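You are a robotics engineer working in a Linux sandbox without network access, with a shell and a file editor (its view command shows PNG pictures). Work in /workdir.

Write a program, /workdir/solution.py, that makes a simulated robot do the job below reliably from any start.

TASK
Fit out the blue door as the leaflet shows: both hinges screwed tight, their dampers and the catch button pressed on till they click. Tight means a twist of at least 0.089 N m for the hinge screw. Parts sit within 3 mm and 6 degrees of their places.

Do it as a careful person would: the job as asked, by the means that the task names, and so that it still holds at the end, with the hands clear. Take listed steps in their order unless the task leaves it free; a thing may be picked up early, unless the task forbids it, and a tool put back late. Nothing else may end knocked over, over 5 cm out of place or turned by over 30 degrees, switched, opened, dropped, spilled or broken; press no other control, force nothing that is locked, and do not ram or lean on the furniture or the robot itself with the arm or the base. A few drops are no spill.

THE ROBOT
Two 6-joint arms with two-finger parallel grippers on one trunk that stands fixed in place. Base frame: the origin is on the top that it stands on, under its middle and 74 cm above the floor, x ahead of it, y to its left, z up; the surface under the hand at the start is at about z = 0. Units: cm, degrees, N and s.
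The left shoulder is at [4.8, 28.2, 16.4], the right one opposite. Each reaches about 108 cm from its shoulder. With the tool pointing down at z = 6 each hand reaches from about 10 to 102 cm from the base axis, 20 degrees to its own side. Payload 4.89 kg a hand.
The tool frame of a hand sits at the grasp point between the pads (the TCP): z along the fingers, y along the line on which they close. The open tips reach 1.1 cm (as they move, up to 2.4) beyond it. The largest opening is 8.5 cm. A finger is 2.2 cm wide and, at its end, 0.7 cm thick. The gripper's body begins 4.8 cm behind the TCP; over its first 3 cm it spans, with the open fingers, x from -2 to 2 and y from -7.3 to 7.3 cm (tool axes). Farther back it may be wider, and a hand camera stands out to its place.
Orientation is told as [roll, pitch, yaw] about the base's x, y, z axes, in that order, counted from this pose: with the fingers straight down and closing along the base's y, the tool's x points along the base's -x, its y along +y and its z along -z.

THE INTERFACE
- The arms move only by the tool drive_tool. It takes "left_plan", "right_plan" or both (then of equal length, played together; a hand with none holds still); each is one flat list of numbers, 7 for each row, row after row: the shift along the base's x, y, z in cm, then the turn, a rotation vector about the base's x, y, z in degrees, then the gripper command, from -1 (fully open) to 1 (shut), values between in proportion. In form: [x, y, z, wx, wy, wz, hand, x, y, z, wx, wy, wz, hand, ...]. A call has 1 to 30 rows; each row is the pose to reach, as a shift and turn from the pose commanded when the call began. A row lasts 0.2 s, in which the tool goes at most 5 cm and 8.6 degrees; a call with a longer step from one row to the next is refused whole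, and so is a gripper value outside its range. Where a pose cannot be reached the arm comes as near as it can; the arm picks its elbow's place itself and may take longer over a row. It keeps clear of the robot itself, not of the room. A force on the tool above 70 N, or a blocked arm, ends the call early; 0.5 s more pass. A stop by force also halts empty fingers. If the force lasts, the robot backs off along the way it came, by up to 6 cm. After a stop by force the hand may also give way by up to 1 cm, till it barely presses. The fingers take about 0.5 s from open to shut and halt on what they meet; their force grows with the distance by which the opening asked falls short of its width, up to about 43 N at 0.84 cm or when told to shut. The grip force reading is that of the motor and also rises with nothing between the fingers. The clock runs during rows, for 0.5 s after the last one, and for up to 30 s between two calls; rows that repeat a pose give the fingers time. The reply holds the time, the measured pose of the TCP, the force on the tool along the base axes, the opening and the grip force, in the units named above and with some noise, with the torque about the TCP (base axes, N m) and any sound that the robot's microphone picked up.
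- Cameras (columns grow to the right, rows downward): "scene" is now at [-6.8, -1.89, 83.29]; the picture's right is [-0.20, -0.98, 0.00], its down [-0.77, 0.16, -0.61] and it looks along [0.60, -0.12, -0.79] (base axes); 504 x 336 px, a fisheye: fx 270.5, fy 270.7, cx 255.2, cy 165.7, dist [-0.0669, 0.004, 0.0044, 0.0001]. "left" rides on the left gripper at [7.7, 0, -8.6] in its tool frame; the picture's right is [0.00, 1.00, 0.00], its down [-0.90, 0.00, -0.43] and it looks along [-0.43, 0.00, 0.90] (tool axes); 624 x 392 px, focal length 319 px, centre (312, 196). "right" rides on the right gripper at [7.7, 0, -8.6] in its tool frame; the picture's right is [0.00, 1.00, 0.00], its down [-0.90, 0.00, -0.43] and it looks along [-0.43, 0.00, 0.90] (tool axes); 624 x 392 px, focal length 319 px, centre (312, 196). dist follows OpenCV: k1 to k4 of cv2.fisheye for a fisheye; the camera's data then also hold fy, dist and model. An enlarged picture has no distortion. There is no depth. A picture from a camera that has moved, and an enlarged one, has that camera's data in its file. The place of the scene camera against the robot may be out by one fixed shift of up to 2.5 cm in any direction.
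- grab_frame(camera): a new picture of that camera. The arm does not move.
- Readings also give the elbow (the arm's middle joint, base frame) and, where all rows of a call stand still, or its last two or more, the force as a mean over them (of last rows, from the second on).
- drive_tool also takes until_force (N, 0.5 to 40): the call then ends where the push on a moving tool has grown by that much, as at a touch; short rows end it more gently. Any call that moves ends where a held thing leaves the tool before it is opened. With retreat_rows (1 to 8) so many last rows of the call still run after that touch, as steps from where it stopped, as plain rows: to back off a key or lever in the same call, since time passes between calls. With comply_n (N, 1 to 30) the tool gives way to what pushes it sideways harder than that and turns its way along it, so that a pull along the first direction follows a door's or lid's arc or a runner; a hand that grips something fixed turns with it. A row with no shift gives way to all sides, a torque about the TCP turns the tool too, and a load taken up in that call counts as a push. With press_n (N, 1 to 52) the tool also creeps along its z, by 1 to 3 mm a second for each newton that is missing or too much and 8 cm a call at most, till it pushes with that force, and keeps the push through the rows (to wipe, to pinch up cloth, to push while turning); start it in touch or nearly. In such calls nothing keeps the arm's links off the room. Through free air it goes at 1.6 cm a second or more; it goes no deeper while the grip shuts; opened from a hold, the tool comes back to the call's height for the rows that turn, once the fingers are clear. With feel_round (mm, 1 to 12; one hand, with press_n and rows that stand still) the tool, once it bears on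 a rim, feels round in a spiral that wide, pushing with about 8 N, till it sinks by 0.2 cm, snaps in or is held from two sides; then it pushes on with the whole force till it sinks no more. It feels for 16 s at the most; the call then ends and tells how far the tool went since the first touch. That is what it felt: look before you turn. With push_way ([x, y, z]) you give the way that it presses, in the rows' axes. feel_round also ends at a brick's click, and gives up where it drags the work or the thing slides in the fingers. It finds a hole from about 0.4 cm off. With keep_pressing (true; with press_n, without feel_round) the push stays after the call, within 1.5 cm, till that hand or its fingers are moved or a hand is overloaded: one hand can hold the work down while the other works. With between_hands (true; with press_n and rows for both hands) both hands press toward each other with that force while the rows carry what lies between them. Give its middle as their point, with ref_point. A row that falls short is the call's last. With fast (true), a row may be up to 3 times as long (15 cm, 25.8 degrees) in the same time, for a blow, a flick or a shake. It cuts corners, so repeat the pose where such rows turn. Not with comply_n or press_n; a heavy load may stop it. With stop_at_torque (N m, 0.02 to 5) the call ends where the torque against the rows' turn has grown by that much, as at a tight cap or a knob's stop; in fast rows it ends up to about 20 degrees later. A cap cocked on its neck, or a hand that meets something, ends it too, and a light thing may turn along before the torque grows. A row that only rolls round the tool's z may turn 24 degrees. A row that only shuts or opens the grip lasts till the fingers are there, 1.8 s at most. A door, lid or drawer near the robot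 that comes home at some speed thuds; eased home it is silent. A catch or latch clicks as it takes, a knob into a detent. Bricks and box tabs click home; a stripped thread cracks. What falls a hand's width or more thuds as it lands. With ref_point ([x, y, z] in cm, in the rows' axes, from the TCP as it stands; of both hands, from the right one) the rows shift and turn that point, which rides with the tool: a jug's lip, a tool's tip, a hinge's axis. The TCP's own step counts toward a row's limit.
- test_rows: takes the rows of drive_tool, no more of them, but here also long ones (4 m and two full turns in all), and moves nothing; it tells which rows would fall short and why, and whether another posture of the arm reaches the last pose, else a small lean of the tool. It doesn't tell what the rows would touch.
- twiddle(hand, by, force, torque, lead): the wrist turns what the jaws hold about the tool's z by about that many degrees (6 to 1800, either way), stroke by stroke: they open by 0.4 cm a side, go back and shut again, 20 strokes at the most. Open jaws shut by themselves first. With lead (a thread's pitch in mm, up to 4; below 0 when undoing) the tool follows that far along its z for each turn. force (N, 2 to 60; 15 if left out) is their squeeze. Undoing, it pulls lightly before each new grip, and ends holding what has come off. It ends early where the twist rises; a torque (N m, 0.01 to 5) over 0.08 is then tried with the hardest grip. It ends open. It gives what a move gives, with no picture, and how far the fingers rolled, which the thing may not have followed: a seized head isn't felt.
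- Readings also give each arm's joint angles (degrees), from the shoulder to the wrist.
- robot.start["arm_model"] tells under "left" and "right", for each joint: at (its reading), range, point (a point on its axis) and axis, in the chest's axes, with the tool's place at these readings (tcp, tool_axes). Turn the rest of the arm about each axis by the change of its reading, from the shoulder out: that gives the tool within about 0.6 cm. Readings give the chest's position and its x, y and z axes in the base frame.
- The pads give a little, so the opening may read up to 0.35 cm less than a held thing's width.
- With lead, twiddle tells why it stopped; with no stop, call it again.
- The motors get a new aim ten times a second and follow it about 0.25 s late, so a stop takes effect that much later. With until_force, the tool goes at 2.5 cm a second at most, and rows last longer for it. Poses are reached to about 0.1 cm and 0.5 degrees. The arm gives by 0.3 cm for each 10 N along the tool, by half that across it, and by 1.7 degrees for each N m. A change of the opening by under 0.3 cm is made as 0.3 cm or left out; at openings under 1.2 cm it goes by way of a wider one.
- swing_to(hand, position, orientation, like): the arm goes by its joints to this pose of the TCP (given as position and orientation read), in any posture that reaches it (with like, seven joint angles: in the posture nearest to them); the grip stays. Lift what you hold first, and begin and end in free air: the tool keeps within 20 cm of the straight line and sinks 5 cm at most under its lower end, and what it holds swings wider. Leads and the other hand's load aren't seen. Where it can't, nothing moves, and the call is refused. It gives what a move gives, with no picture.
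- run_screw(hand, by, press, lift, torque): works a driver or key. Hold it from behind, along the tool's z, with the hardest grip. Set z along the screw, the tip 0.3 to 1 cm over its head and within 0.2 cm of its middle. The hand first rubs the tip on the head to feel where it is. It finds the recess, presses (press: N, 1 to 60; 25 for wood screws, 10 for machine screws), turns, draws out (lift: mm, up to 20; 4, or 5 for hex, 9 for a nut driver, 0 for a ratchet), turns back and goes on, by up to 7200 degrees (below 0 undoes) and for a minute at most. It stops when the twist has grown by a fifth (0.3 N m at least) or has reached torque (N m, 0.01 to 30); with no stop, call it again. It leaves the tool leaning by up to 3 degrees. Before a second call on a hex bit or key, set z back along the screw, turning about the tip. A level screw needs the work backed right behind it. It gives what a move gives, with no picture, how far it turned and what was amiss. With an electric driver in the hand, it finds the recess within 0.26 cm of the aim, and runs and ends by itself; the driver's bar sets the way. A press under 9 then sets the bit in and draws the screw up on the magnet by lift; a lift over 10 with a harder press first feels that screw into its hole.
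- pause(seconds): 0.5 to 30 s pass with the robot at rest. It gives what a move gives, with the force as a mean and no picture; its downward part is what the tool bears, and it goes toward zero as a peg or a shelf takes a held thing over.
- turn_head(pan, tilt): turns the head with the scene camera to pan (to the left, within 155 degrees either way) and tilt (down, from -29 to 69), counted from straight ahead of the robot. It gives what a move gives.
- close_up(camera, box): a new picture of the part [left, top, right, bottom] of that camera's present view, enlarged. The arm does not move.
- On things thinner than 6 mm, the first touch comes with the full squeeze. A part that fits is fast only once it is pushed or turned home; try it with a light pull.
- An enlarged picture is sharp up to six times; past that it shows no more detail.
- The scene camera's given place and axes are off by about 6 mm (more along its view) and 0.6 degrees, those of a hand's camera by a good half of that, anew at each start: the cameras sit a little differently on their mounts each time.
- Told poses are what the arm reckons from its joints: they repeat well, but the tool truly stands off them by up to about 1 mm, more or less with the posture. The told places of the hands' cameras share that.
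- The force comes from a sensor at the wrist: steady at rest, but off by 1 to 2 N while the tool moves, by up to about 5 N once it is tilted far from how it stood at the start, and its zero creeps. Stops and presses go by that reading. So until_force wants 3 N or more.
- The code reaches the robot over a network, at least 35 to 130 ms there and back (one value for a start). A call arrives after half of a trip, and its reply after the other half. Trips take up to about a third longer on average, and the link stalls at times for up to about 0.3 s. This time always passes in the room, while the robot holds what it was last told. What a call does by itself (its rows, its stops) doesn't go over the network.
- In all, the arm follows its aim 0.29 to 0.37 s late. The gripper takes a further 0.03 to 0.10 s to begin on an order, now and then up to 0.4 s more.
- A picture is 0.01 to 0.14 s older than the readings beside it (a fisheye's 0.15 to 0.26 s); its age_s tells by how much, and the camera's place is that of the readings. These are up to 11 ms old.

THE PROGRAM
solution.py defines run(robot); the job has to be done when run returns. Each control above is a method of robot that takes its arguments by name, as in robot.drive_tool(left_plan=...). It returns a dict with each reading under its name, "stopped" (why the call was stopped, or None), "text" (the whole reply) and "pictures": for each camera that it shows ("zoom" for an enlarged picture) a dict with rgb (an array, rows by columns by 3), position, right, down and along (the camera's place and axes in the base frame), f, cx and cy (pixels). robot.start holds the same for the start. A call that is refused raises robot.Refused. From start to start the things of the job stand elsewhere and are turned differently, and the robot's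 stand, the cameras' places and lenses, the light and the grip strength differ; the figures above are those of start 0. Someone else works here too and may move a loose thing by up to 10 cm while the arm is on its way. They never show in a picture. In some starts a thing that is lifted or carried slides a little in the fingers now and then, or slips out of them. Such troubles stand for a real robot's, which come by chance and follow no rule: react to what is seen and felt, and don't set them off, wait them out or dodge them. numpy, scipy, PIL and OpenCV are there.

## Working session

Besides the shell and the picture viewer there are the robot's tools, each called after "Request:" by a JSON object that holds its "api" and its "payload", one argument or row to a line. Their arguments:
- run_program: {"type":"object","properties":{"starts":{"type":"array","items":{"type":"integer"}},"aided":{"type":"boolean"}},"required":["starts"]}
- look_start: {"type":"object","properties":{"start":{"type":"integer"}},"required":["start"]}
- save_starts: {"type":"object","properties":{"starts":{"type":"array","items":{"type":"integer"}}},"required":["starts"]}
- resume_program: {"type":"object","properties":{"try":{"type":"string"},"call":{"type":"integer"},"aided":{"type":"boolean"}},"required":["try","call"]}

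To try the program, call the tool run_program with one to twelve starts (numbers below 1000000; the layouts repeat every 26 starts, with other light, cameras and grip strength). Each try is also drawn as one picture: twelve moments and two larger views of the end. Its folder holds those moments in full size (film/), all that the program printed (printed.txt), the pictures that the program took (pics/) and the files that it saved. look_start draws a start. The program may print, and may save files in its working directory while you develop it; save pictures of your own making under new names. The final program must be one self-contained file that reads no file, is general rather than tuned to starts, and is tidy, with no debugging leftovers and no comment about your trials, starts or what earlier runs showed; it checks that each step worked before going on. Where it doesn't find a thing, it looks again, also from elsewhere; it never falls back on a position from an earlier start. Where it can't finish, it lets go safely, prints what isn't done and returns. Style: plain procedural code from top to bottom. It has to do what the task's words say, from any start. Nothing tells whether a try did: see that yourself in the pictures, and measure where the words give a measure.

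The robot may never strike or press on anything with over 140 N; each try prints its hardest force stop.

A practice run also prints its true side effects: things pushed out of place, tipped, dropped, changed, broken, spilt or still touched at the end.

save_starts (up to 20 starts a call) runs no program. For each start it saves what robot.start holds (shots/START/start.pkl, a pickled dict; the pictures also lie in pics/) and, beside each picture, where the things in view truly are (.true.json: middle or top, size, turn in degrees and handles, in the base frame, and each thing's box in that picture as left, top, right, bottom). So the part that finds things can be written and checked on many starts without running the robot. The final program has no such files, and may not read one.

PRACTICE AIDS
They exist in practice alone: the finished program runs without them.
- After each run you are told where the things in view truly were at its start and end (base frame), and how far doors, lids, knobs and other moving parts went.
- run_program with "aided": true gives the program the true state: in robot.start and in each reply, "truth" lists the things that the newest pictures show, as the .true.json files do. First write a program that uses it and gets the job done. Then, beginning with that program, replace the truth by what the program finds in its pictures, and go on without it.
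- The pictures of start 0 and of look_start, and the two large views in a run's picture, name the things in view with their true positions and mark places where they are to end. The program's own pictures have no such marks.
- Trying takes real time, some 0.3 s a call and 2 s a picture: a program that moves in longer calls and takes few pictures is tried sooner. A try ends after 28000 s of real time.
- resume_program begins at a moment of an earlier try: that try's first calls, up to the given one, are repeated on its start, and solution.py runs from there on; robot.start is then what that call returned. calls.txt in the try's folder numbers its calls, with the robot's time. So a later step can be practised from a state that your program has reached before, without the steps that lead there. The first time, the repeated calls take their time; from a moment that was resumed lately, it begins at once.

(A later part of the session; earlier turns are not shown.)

```bash
cd /workdir; cat src/1vis.py src/2models.py
```

```text
import itertools

import cv2
import numpy as np
from scipy import ndimage
from scipy.spatial import ConvexHull
from scipy.spatial.transform import Rotation

X, Y, Z = np.eye(3)

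# ---------------------------------------------------------------- geometry

def unit(v):
    v = np.asarray(v, float)
    return v / np.linalg.norm(v)


def turn(vector):
    """Rotation matrix of a rotation vector in degrees."""
    return cv2.Rodrigues(np.radians(np.asarray(vector, float)))[0]


def turn_vector(R):
    return Rotation.from_matrix(R).as_rotvec(degrees=True)


def angle(a, b):
    return np.degrees(np.arccos(np.clip(unit(a) @ unit(b), -1, 1)))


def pose(R=np.eye(3), p=(0, 0, 0)):
    T = np.eye(4)
    T[:3, :3], T[:3, 3] = R, p
    return T


def shift(p):
    return pose(p=p)


def spin(vector):
    return pose(turn(vector))


def inverse(T):
    return pose(T[:3, :3].T, -T[:3, :3].T @ T[:3, 3])


def apply(T, points):
    return np.asarray(points, float) @ T[:3, :3].T + T[:3, 3]


def nudge(x):
    """Pose of six numbers: a shift in cm and a rotation vector in degrees."""
    return pose(turn(x[3:6]), x[:3])

# ---------------------------------------------------------------- shapes

def circle(radius, z, x=0.0, y=0.0, n=32):
    a = np.arange(n) * 2 * np.pi / n
    return np.c_[x + radius * np.cos(a), y + radius * np.sin(a), np.full(n, z)]


def lathe(*rings, x=0.0, y=0.0):
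    return np.vstack([circle(r, z, x, y) for r, z in rings])


def block(xs, ys, zs, rounding=0.0):
    r = rounding
    corners = np.array([[x, y, z] for x in (xs[0] + r, xs[1] - r) for y in (ys[0] + r, ys[1] - r) for z in (zs[0] + r, zs[1] - r)])
    if not r:
        return corners
    ways = np.array([unit(w) for w in np.ndindex(3, 3, 3) if max(w) == 2])
    middle = corners.mean(0)
    return np.vstack([c + r * ways * np.sign(c - middle) for c in corners])


def solid(points):
    return {"points": points, "planes": np.unique(ConvexHull(points).equations.round(5), axis=0)}


def placed(body, T, shrink=0.0):
    """A solid moved by T, with its faces drawn in by shrink."""
    normals = body["planes"][:, :3] @ T[:3, :3].T
    return {"points": apply(T, body["points"]), "planes": np.c_[normals, body["planes"][:, 3] - normals @ T[:3, 3] + shrink]}


def skin(points, spacing):
    """Points all over the faces of a convex solid, its corners included."""
    hull = ConvexHull(points)
    cloud = [points[hull.vertices]]
    for a, b, c in points[hull.simplices]:
        n = int(max(np.linalg.norm([a - b, b - c, c - a], axis=1)) * 2 / spacing) + 1
        cloud.append([a + (b - a) * i / n + (c - a) * j / n for i in range(n + 1) for j in range(n + 1 - i)])
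    cloud = np.vstack(cloud)
    return cloud[np.unique((cloud / spacing).round(), axis=0, return_index=True)[1]]


def shape(solids, rims=(), holes=(), sunk=0.1):
    """Convex solids give the outline; rims and holes are closed edges that face the z axis, up to sunk deep."""
    return {"solids": [solid(s) for s in solids], "loops": [(l, 0) for l in rims] + [(l, 1) for l in holes], "sunk": sunk}


def hidden(planes, eye, points, slack):
    """Whether a convex solid, shrunk by slack, lies between the eye and each point."""
    a = planes[:, :3] @ eye + planes[:, 3] + slack
    b = (points - eye) @ planes[:, :3].T
    with np.errstate(divide="ignore", invalid="ignore"):
        t = -a / b
    enter = np.where(b < 0, t, 0).max(1)
    leave = np.where(b >= 0, t, 1).min(1)
    return enter < np.minimum(leave, 1)

# ---------------------------------------------------------------- pictures

def tones(rgb):
    """Log brightness, warmth (red over blue) and tint (green) of a picture."""
    l = np.log(rgb.astype(np.float32) + 12)
    return np.dstack([l.mean(2), l[..., 0] - l[..., 2], l[..., 1] - (l[..., 0] + l[..., 2]) / 2])


def slopes(view, level):
    if level not in view["slopes"]:
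        image = view["tones"] * np.float32([1, 2, 2])
        for _ in range(level):
            image = cv2.pyrDown(image)
        image = cv2.GaussianBlur(image, (0, 0), 0.8)
        image[..., 1:] = cv2.GaussianBlur(image[..., 1:], (0, 0), 0.7)
        view["slopes"][level] = [cv2.Sobel(image, cv2.CV_32F, *d, scale=0.125) for d in ((1, 0), (0, 1))]
    return view["slopes"][level]


def pixels(view, points):
    """Pixels of points given in the camera's frame."""
    return points[..., :2] / points[..., 2:] * view["f"] + view["centre"]


def project(view, points):
    return pixels(view, apply(inverse(view["camera"]), points))


def sample(image, uv):
    uv = uv.astype(np.float32)
    return cv2.remap(image, uv[..., 0], uv[..., 1], cv2.INTER_LINEAR, borderMode=cv2.BORDER_REPLICATE)


def contour(model, T, view, step):
    """Visible edge points of a model at T in the camera's frame, with outward normals in the picture."""
    eye = inverse(T)[:3, 3]
    loops = []
    for s in model["solids"]:
        order = cv2.convexHull(pixels(view, apply(T, s["points"])).astype(np.float32), returnPoints=False)[:, 0]
        loops.append((s["points"][order], 0, 0.012))
    loops += [(l, dark, model["sunk"]) for l, dark in model["loops"] if eye[2] - l[0, 2] > 0.3 * np.linalg.norm(eye - l[0])]
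    points, normals, darks, slacks = [], [], [], []
    for loop, dark, slack in loops:
        uv = pixels(view, apply(T, loop))
        d = np.roll(uv, -1, 0) - uv
        length = np.linalg.norm(d, axis=1) + 1e-9
        ends = np.cumsum(length)
        n = max(10, int(ends[-1] * np.linalg.norm(eye - loop[0]) / view["f"] / step))
        s = (np.arange(n) + 0.5) * ends[-1] / n
        i = np.searchsorted(ends, s)
        part = (1 - (ends[i] - s) / length[i])[:, None]
        points.append(loop[i] * (1 - part) + np.roll(loop, -1, 0)[i] * part)
        way = np.sign(np.sum(uv[:, 0] * d[:, 1] - uv[:, 1] * d[:, 0]))
        normals.append(way * np.c_[d[i, 1], -d[i, 0]] / length[i, None])
        darks.append(np.full(n, dark))
        slacks.append(np.full(n, slack))
    points, normals, darks, slacks = (np.concatenate(a) for a in (points, normals, darks, slacks))
    seen = apply(T, points)
    uv = pixels(view, seen)
    keep = (seen[:, 2] > 1) & (uv > 4).all(1) & (uv < np.array(view["tones"].shape[1::-1]) - 5).all(1)
    for s in model["solids"]:
        keep &= ~hidden(s["planes"], eye, points, slacks[:, None])
    for planes in view.get("screens", ()):
        keep &= ~hidden(planes, np.zeros(3), seen, 0.0)
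    return points[keep], normals[keep], darks[keep]


def edge_strength(view, uv, normals, darks, reach, n):
    """Contrast across lines of 2n+1 samples that run reach pixels either way along the normals."""
    level = int(np.clip(np.round(np.log2(reach / n)), 0, 3))
    line = uv[:, None] + normals[:, None] * (np.arange(-n, n + 1) * reach / n)[None, :, None]
    gx, gy = (sample(g, line / 2 ** level) for g in slopes(view, level))
    nx, ny = normals[:, 0, None, None], normals[:, 1, None, None]
    across, along = gx * nx + gy * ny, gy * nx - gx * ny
    strength = np.linalg.norm(across, axis=2) - 0.6 * np.linalg.norm(along, axis=2)
    strength[(darks[:, None] > 0) & (across[..., 0] < 0)] = 0
    return np.maximum(strength, 0)


def find_edges(view, uv, normals, darks, reach):
    """The four clearest edges on each line: their offsets in pixels, and weights from 0 to 1."""
    n = int(np.clip(reach * 1.3, 4, 14))
    s = edge_strength(view, uv, normals, darks, reach, n)
    before, here, after = s[:, :-2], s[:, 1:-1], s[:, 2:]
    peak = np.where((here > before) & (here >= after), here, 0)
    offset = np.arange(1 - n, n) + 0.5 * (before - after) / np.minimum(before - 2 * here + after, -1e-6)
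    best = np.argsort(-peak, axis=1)[:, :4]
    peak = np.take_along_axis(peak, best, 1)
    weight = peak ** 2 / (peak ** 2 + 0.03 ** 2) * np.sqrt(peak / (peak[:, :1] + 1e-6))
    return np.take_along_axis(np.clip(offset, -n, n), best, 1) * reach / n, weight


def align(sights, spread, reaches, step=0.12, x=None):
    """Find the numbers x that lay models on the edges in the pictures.

    A sight is a model, a view and a function of x and the view that gives the model's pose in
    the camera's frame. spread is the doubt about each number, and reaches tell how far (cm)
    edges are sought, pass by pass. Returns x and the share of the outlines that lies on an edge.
    """
    spread = np.asarray(spread, float)
    x = np.zeros(len(spread)) if x is None else x.copy()
    share = 0.0
    for reach in reaches:
        slope, offsets, weights = [], [], []
        for model, view, place in sights:
            T = place(x, view)
            points, normals, darks = contour(model, T, view, max(step, reach / 2))
            if not len(points):
                continue
            seen = apply(T, points)
            uv = pixels(view, seen)
            scale = np.median(seen[:, 2]) / view["f"]
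            offset, weight = find_edges(view, uv, normals, darks, max(reach / scale, 2.5))
            moved = [pixels(view, apply(place(x + d, view), points)) - uv for d in np.eye(len(x)) * 1e-3]
            slope.append(np.einsum("kij,ij->ik", np.array(moved), normals) * scale / 1e-3)
            offsets.append(offset * scale)
            weights.append(weight)
        if not slope:
            return x, 0.0
        J, offsets, weights = np.vstack(slope), np.vstack(offsets), np.vstack(weights)
        dx = np.zeros(len(x))
        for width in reach * np.array([0.6, 0.5, 0.4, 0.33, 0.27, 0.22]):
            near = weights * np.exp(-0.5 * ((offsets - (J @ dx)[:, None]) / width) ** 2)
            w = near / (near.sum(1, keepdims=True) + 0.15)
            trust = 0.1 / width ** 2
            H = trust * J.T @ (J * w.sum(1)[:, None]) + np.diag(spread ** -2)
            dx = np.linalg.solve(H, trust * J.T @ (w * offsets).sum(1) - x / spread ** 2)
        x += dx
        share = near.max(1).mean()
    return x, share

# ---------------------------------------------------------------- the parts, in cm

# The door's frame lies in the middle of its top, with x toward the edge that takes the hinges.
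CUPS = [np.array([9.75, y, 0.0]) for y in (8.5, -8.5)]
FLANGE_HOLES = [np.array([-0.55, y, 0.0]) for y in (2.6, -2.6)]
BUTTON_HOLE = np.array([-9.2, 0.0, 0.0])
DOOR_TOP, BOARD_TOP = 1.8, 0.9
DOOR = shape([block((-12, 12), (-14.9, 14.9), (-DOOR_TOP, 0))],
             holes=[circle(1.755, -0.09, *c[:2]) for c in CUPS] + [circle(0.51, -0.06, *BUTTON_HOLE[:2])]
             + [circle(0.21, -0.09, *(c + h)[:2]) for c in CUPS for h in FLANGE_HOLES], sunk=0.2)

# The hinge's frame lies in the cup's middle, level with the underside of the flanges, with x along the arm.
HINGE = shape([lathe((1.62, -1.15), (1.72, -1.05), (1.72, 0.2)),
               block((-1.4, 0.4), (1.66, 3.55), (0, 0.21)), block((-1.4, 0.4), (-3.55, -1.66), (0, 0.21)),
               block((-0.4, 1.1), (-0.555, 0.555), (-0.3, 0.92), 0.18), block((1.06, 1.9), (-0.665, 0.665), (0.25, 1.22), 0.15),
               block((1.83, 7.18), (-0.7, 0.7), (0.64, 1.66), 0.06)],
              rims=[circle(1.49, 0.2), circle(0.305, 1.68, 6.6)] + [circle(r, z, *h[:2]) for h in FLANGE_HOLES for r, z in ((0.35, 0.21), (0.28, 0.13))],
              sunk=0.1)

# The damper stands on z = 0 with its plunger toward -x.
DAMPER = shape([block((-1.5, 1.5), (-1.15, 1.15), (0.78, 1.9), 0.2),
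                apply(spin(-90 * Y), lathe((0.25, 1.4), (0.25, 2.41))) + 1.35 * Z,
                block((-1.5, 1.5), (0.76, 1.15), (0, 0.8), 0.06), block((-1.5, 1.5), (-1.15, -0.76), (0, 0.8), 0.06)])

# The frames of the screw and the button lie under their heads, with z away from the shank.
SCREW = shape([lathe((0.44, 0), (0.44, 0.32), (0.38, 0.4), (0.28, 0.44)), lathe((0.18, -1.2), (0.245, -1.13), (0.245, 0))])
BUTTON = shape([lathe((1.0, 0), (1.0, 0.81), (0.91, 0.9)), lathe((0.41, -1.0), (0.49, -0.92), (0.49, 0))], rims=[circle(0.755, 0.96)])

# The boards, the driver and the leaflet have their frames on the table. The leaflet's foot runs along y, and it leans toward +x.
BOARD = block((-13.5, 13.5), (-11, 11), (0, BOARD_TOP))
HINGE_BOARD = shape([BOARD] + [lathe((2.15, BOARD_TOP), (2.15, 2.1), x=-7.2, y=y) for y in (5, -5)])
SCREW_BOARD = shape([BOARD, block((7.9, 10.1), (-6.3, 6.3), (BOARD_TOP, 1.5)), lathe((1.1, BOARD_TOP), (1.1, 2.0), x=1.5, y=5.5)])
DRIVER = shape([block((-1.8, 1.8), (-0.5, 4.75), (0, 3.3)), block((-0.5, 0.5), (-4.75, -0.5), (0, 2.2))])
LEAFLET = shape([np.array([[x, y, z] for x, z in ((0, 0), (0, 0.3), (19.3, 26.5), (19.3, 0)) for y in (-21, 21)], float)])
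SHAPES = {"door": DOOR, "hinge board": HINGE_BOARD, "screw board": SCREW_BOARD, "driver": DRIVER, "leaflet": LEAFLET,
          "hinge": HINGE, "screw": SCREW, "damper": DAMPER, "button": BUTTON}
```

```bash
cd /workdir; cat src/3arm.py
```

```text
# ---------------------------------------------------------------- the hands

DOWN = np.diag([-1.0, 1.0, -1.0])
WIDEST = 8.5
OTHER = {"left": "right", "right": "left"}
SIDE = {"left": 1, "right": -1}
HIGH = 35.0

# A finger, counted from the middle of its pad's front edge, and the rest of the hand in the tool frame.
PAD = block((-1.1, 1.1), (0, 0.75), (-3.75, 0))
KNUCKLE = np.vstack([block((-0.75, 0.75), (0.7, 1.4), (-3.75, -0.6)), block((-1.4, 1.4), (0.2, 3.2), (-5.8, -4.2))])
LINKS = np.vstack([block((-1.9, 1.9), (0, 3.4), (-6, -5.5)), block((-1.9, 1.9), (0, 5.7), (-10, -8.6))])
BODY = [lathe((4.3, -6.3), (4.3, -18)), block((4, 10.3), (-2.2, 2.2), (-12, -7.2)), block((-6.3, -4), (-2.2, 2.2), (-12, -7.3))]
FINGER_SKIN = np.vstack([skin(block((-1.1, 1.1), (0, 0.75), (-1.5, 0)), 0.3), skin(PAD, 0.6), skin(KNUCKLE, 0.5), skin(LINKS, 1.5)])
BODY_SKIN = np.vstack([skin(b, 2.0) for b in BODY])

state = {}


def call(name, **arguments):
    reply = getattr(state["robot"], name)(**arguments)
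    if "left_position" in reply:
        state["reply"] = reply
        state["clicks"] += any(line.startswith("heard") and ("snap" in line or "click" in line) for line in reply["text"].split("\n"))
    return reply


def reading(hand, name):
    return np.array(state["reply"][f"{hand}_{name}"], float)


def tool(hand):
    R = Rotation.from_euler("xyz", reading(hand, "orientation"), degrees=True).as_matrix()
    return pose(R @ DOWN, reading(hand, "position") + state["offset"][hand])


def tip_length(opening):
    """How far the fingertips reach beyond the tool point."""
    return np.sqrt(5.749 ** 2 - (opening / 2 - 0.57) ** 2) - 3.3


def both_fingers(points, opening):
    finger = points + [0, opening / 2, tip_length(opening)]
    return [finger, finger * [1, -1, 1]]


def hand_cloud(opening):
    return np.vstack(both_fingers(FINGER_SKIN, opening) + [BODY_SKIN])


def facing(yaw, pitch=0.0):
    """The hand pointing down, turned about the vertical; pitch lifts the camera's side."""
    return turn(yaw * Z) @ turn(pitch * Y) @ DOWN


def swing(a, b):
    """The shortest turn that takes direction a to b, as a rotation vector."""
    axis = np.cross(a, b)
    return axis * angle(a, b) / np.linalg.norm(axis) if np.linalg.norm(axis) > 1e-9 else angle(a, b) * Y


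def lean_and_twist(R):
    """Split an orientation into a twist about the vertical and a lean that follows it."""
    lean = swing(-Z, R[:, 2])
    return lean, turn_vector(turn(-lean) @ R @ DOWN)[2]

# ---------------------------------------------------------------- room to move

def add_thing(kind, T, **facts):
    state["things"].append({"kind": kind, "pose": T, "shape": SHAPES.get(kind), **facts})
    return state["things"][-1]


def forget(thing):
    state["things"] = [t for t in state["things"] if t is not thing]


def obstacles(skip=None, shrink=0.0):
    return [placed(s, t["pose"], shrink) for t in state["things"] if t is not skip for s in t["shape"]["solids"]]


def clearance(clouds, solids, enough=2.0):
    """The least gap between each cloud of points and the solids or the table. Heights are well known, so they count threefold."""
    gaps = np.minimum(3 * clouds[..., 2].min(1), enough)
    low, high = clouds.min((0, 1)) - enough, clouds.max((0, 1)) + enough
    for body in solids:
        a, b = body["points"].min(0), body["points"].max(0)
        if (a > high).any() or (b < low).any():
            continue
        margin = np.array([enough, enough, enough / 3])
        which, index = np.nonzero(((clouds > a - margin) & (clouds < b + margin)).all(2))
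        planes = body["planes"] / np.linalg.norm(body["planes"][:, :3] * [1, 1, 1 / 3], axis=1, keepdims=True)
        np.minimum.at(gaps, which, (clouds[which, index] @ planes[:, :3].T + planes[:, 3]).max(1))
    return gaps


def clouds_at(poses, cloud):
    poses = np.array(poses)
    return cloud @ poses[:, :3, :3].transpose(0, 2, 1) + poses[:, None, :3, 3]


def arm_pose(hand, joints):
    """Pose of the tool at these joint angles, with each joint's point and axis."""
    model = state["robot"].start["arm_model"][hand]
    T = shift(state["robot"].start["chest position"])
    points, axes = [], []
    for i in (0, 1, 3, 4, 5, 6):
        point, axis = np.array(model["point"][i]), unit(model["axis"][i])
        points.append(apply(T, point))
        axes.append(T[:3, :3] @ axis)
        R = turn(axis * (joints[i] - model["at"][i]))
        T = T @ pose(R, point - R @ point)
    return T @ pose(np.array(model["tool_axes"]).T, model["tcp"]), np.array(points), np.array(axes)


def solve_joints(hand, T, joints):
    """Joint angles near the given ones that put the tool at T; None if there are none."""
    joints = joints.copy()
    for _ in range(20):
        now, points, axes = arm_pose(hand, joints)
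        error = np.r_[T[:3, 3] - now[:3, 3], 20 * cv2.Rodrigues(T[:3, :3] @ now[:3, :3].T)[0][:, 0]]
        if np.linalg.norm(error) < 0.2:
            return joints
        J = np.c_[np.cross(axes, now[:3, 3] - points), 20 * axes].T
        step = np.degrees(np.linalg.solve(J.T @ J + np.eye(6), J.T @ error))
        joints[[0, 1, 3, 4, 5, 6]] += step / max(1, np.abs(step).max() / 20)
    return None


def along(*corners):
    return np.vstack([np.linspace(a, b, 6) for a, b in zip(corners, corners[1:])])


def arm_lines(hand, joints):
    """Points along the base and upper arm, the forearm, the wrist and the hand."""
    T, (base, shoulder, elbow, first, second, _), _ = arm_pose(hand, joints)
    return (along(base * [1, 1, 0], base, shoulder, elbow + shoulder - base), along(elbow, first),
            along(first, second, apply(T, -24.2 * Z), apply(T, -8 * Z)), apply(T, [[0, 0, 2], [7.7, 0, -9.5]]))


def apart(a, b):
    return np.linalg.norm(a[:, None] - b[None], axis=2).min()


def posture_is_clear(hand, joints, tall):
    """Whether the joints are in range and the links keep off the robot, the table and the tall solids."""
    limits = np.array(state["robot"].start["arm_model"][hand]["range"])
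    if (joints < limits[:, 0] + [2, 2, 0, 12, 2, 2, 3]).any() or (joints > limits[:, 1] - [2, 2, 0, 2, 2, 2, 3]).any():
        return False
    trunk, forearm, wrist, ends = arm_lines(hand, joints)
    links = np.vstack([forearm, wrist[:12]])
    return (apart(trunk, wrist) > 14.6 and apart(trunk, ends) > 12.4 and links[:, 2].min() > 11
            and apart(state["resting"][OTHER[hand]], np.vstack([forearm, wrist, ends])) > 17
            and all((links @ s["planes"][:, :3].T + s["planes"][:, 3]).max(1).min() > 9 for s in tall))


def line(A, B, long_way=False, pace=1.0):
    """Poses from A to B, a row apart."""
    (lean_a, twist_a), (lean_b, twist_b) = lean_and_twist(A[:3, :3]), lean_and_twist(B[:3, :3])
    twist = (twist_b - twist_a + 180) % 360 - 180
    twist -= 360 * np.sign(twist) * long_way
    n = int(max(np.linalg.norm(B[:3, 3] - A[:3, 3]) / 4, (np.linalg.norm(lean_b - lean_a) + abs(twist)) / 8) / pace) + 1
    return [pose(turn(lean_a + s * (lean_b - lean_a)) @ turn((twist_a + s * twist) * Z) @ DOWN, A[:3, 3] + s * (B[:3, 3] - A[:3, 3]))
            for s in np.arange(1, n + 1) / n]


def follow(hand, poses, check_all=True):
    """Whether the arm can take these poses, one after the other, from where it stands."""
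    tall = [placed(s, t["pose"]) for t in state["things"] if t["kind"] == "leaflet" for s in t["shape"]["solids"]]
    joints = reading(hand, "joint angles")
    for i in range((len(poses) - 1) % 3, len(poses), 3):
        joints = solve_joints(hand, poses[i], joints)
        if joints is None or ((check_all or i == len(poses) - 1) and not posture_is_clear(hand, joints, tall)):
            return False
    return True


def windings(hand, T):
    """The ways round, short (False) or long (True), by which the wrist reaches T."""
    return (long_way for long_way in (False, True) if follow(hand, line(state["aim"][hand], T, long_way, 2.0), False))


def reaches(hand, T):
    return next(windings(hand, T), None) is not None


def raised(T, height):
    return shift(max(height - T[2, 3], 0) * Z) @ T


def route(hand, T):
    """Poses that take the hand up, across and down to T clear of everything; None if there are none."""
    A, load, solids = state["aim"][hand], state["load"][hand], obstacles()
    cloud = hand_cloud(state["opening"][hand])
    if load:
        cloud = np.vstack([cloud] + [apply(load["held"], s["points"]) for s in load["shape"]["solids"]])
    if clearance(clouds_at([T], cloud), solids)[0] < 0:
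        return None
    for long_way in windings(hand, T):
        for detour, height in itertools.product((False, True), (0, 6, 8, 11, 15, 22, HIGH)):
            up, over = raised(A, height), raised(T, height)
            across = line(up, over, long_way)
            if detour:
                first, last = (pose(E[:3, :3], [40, 10 * SIDE[hand], E[2, 3]]) for E in (up, over))
                across = line(up, first) + line(first, last, long_way) + line(last, over)
            if clearance(clouds_at([up] + across, cloud) - 0.5 * Z, solids).min() < 1.5:
                continue
            poses = (line(A, up, pace=0.5) + [up] if up[2, 3] > A[2, 3] else []) + across
            poses += [over] + line(over, T, pace=0.5) if over[2, 3] > T[2, 3] else []
            if follow(hand, poses):
                return poses
    return None

# ---------------------------------------------------------------- moving

def rows(start, poses, openings):
    plan = []
    for T, opening in zip(poses, np.broadcast_to(openings, len(poses))):
        plan += [*(T[:3, 3] - start[:3, 3]), *turn_vector(T[:3, :3] @ start[:3, :3].T), 1 - 2 * opening / WIDEST]
    return [float(v) for v in plan]


def play(hand, poses, openings=None, **options):
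    """Drive through the poses. Rows count from the pose last commanded, which a stop or a push leaves unknown."""
    openings = state["opening"][hand] if openings is None else openings
    reply = call("drive_tool", **{hand + "_plan": rows(state["aim"][hand], poses, openings)}, **options)
    state["aim"][hand] = tool(hand) if reply["stopped"] or "press_n" in options else poses[-1]
    state["opening"][hand] = float(np.ravel(openings)[-1])
    return reply


def difference(A, B):
    """How far two poses are apart, in cm and in degrees."""
    return np.linalg.norm(A[:3, 3] - B[:3, 3]), np.linalg.norm(turn_vector(A[:3, :3] @ B[:3, :3].T))


def drive(hand, poses, within=0.15):
    """Play the poses in calls of a length that is allowed, and correct what is left over. Tells whether the tool got there."""
    T = poses[-1]
    for part in np.array_split(np.array(poses + [T, T]), (len(poses) + 1) // 20 + 1):
        if play(hand, part)["stopped"]:
            return False
    for _ in range(2):
        far, askew = difference(tool(hand), T)
        if far < within and askew < 0.6:
            break
        state["aim"][hand] = tool(hand)
        if far > 1.5 or askew > 4:
            return False
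        play(hand, [T] * 2)
    far, askew = difference(tool(hand), T)
    return far < 0.3 and askew < 1.5


def move(hand, T, within=0.15):
    return drive(hand, line(state["aim"][hand], T, pace=0.5), within)


def set_fingers(hand, opening):
    play(hand, [state["aim"][hand]] * 3, opening)
    return float(reading(hand, "width"))


def rest_pose(hand):
    return pose(facing(0), [36, 52 * SIDE[hand], HIGH + 2])


def park(hand):
    """Take a hand out of the other's way."""
    if difference(state["aim"][hand], rest_pose(hand))[0] < 2:
        return True
    for _ in range(3):
        poses = route(hand, rest_pose(hand))
        if poses and drive(hand, poses, 1.0):
            return True
        move(hand, shift([0, 0, 4]) @ state["aim"][hand])
    return False


def travel(hand, T, within=0.15):
    """Go to T by a clear route, with the other hand out of the way. Tells whether the tool got there."""
    park(OTHER[hand])
    poses = route(hand, T)
    return poses is not None and drive(hand, poses, within)
```

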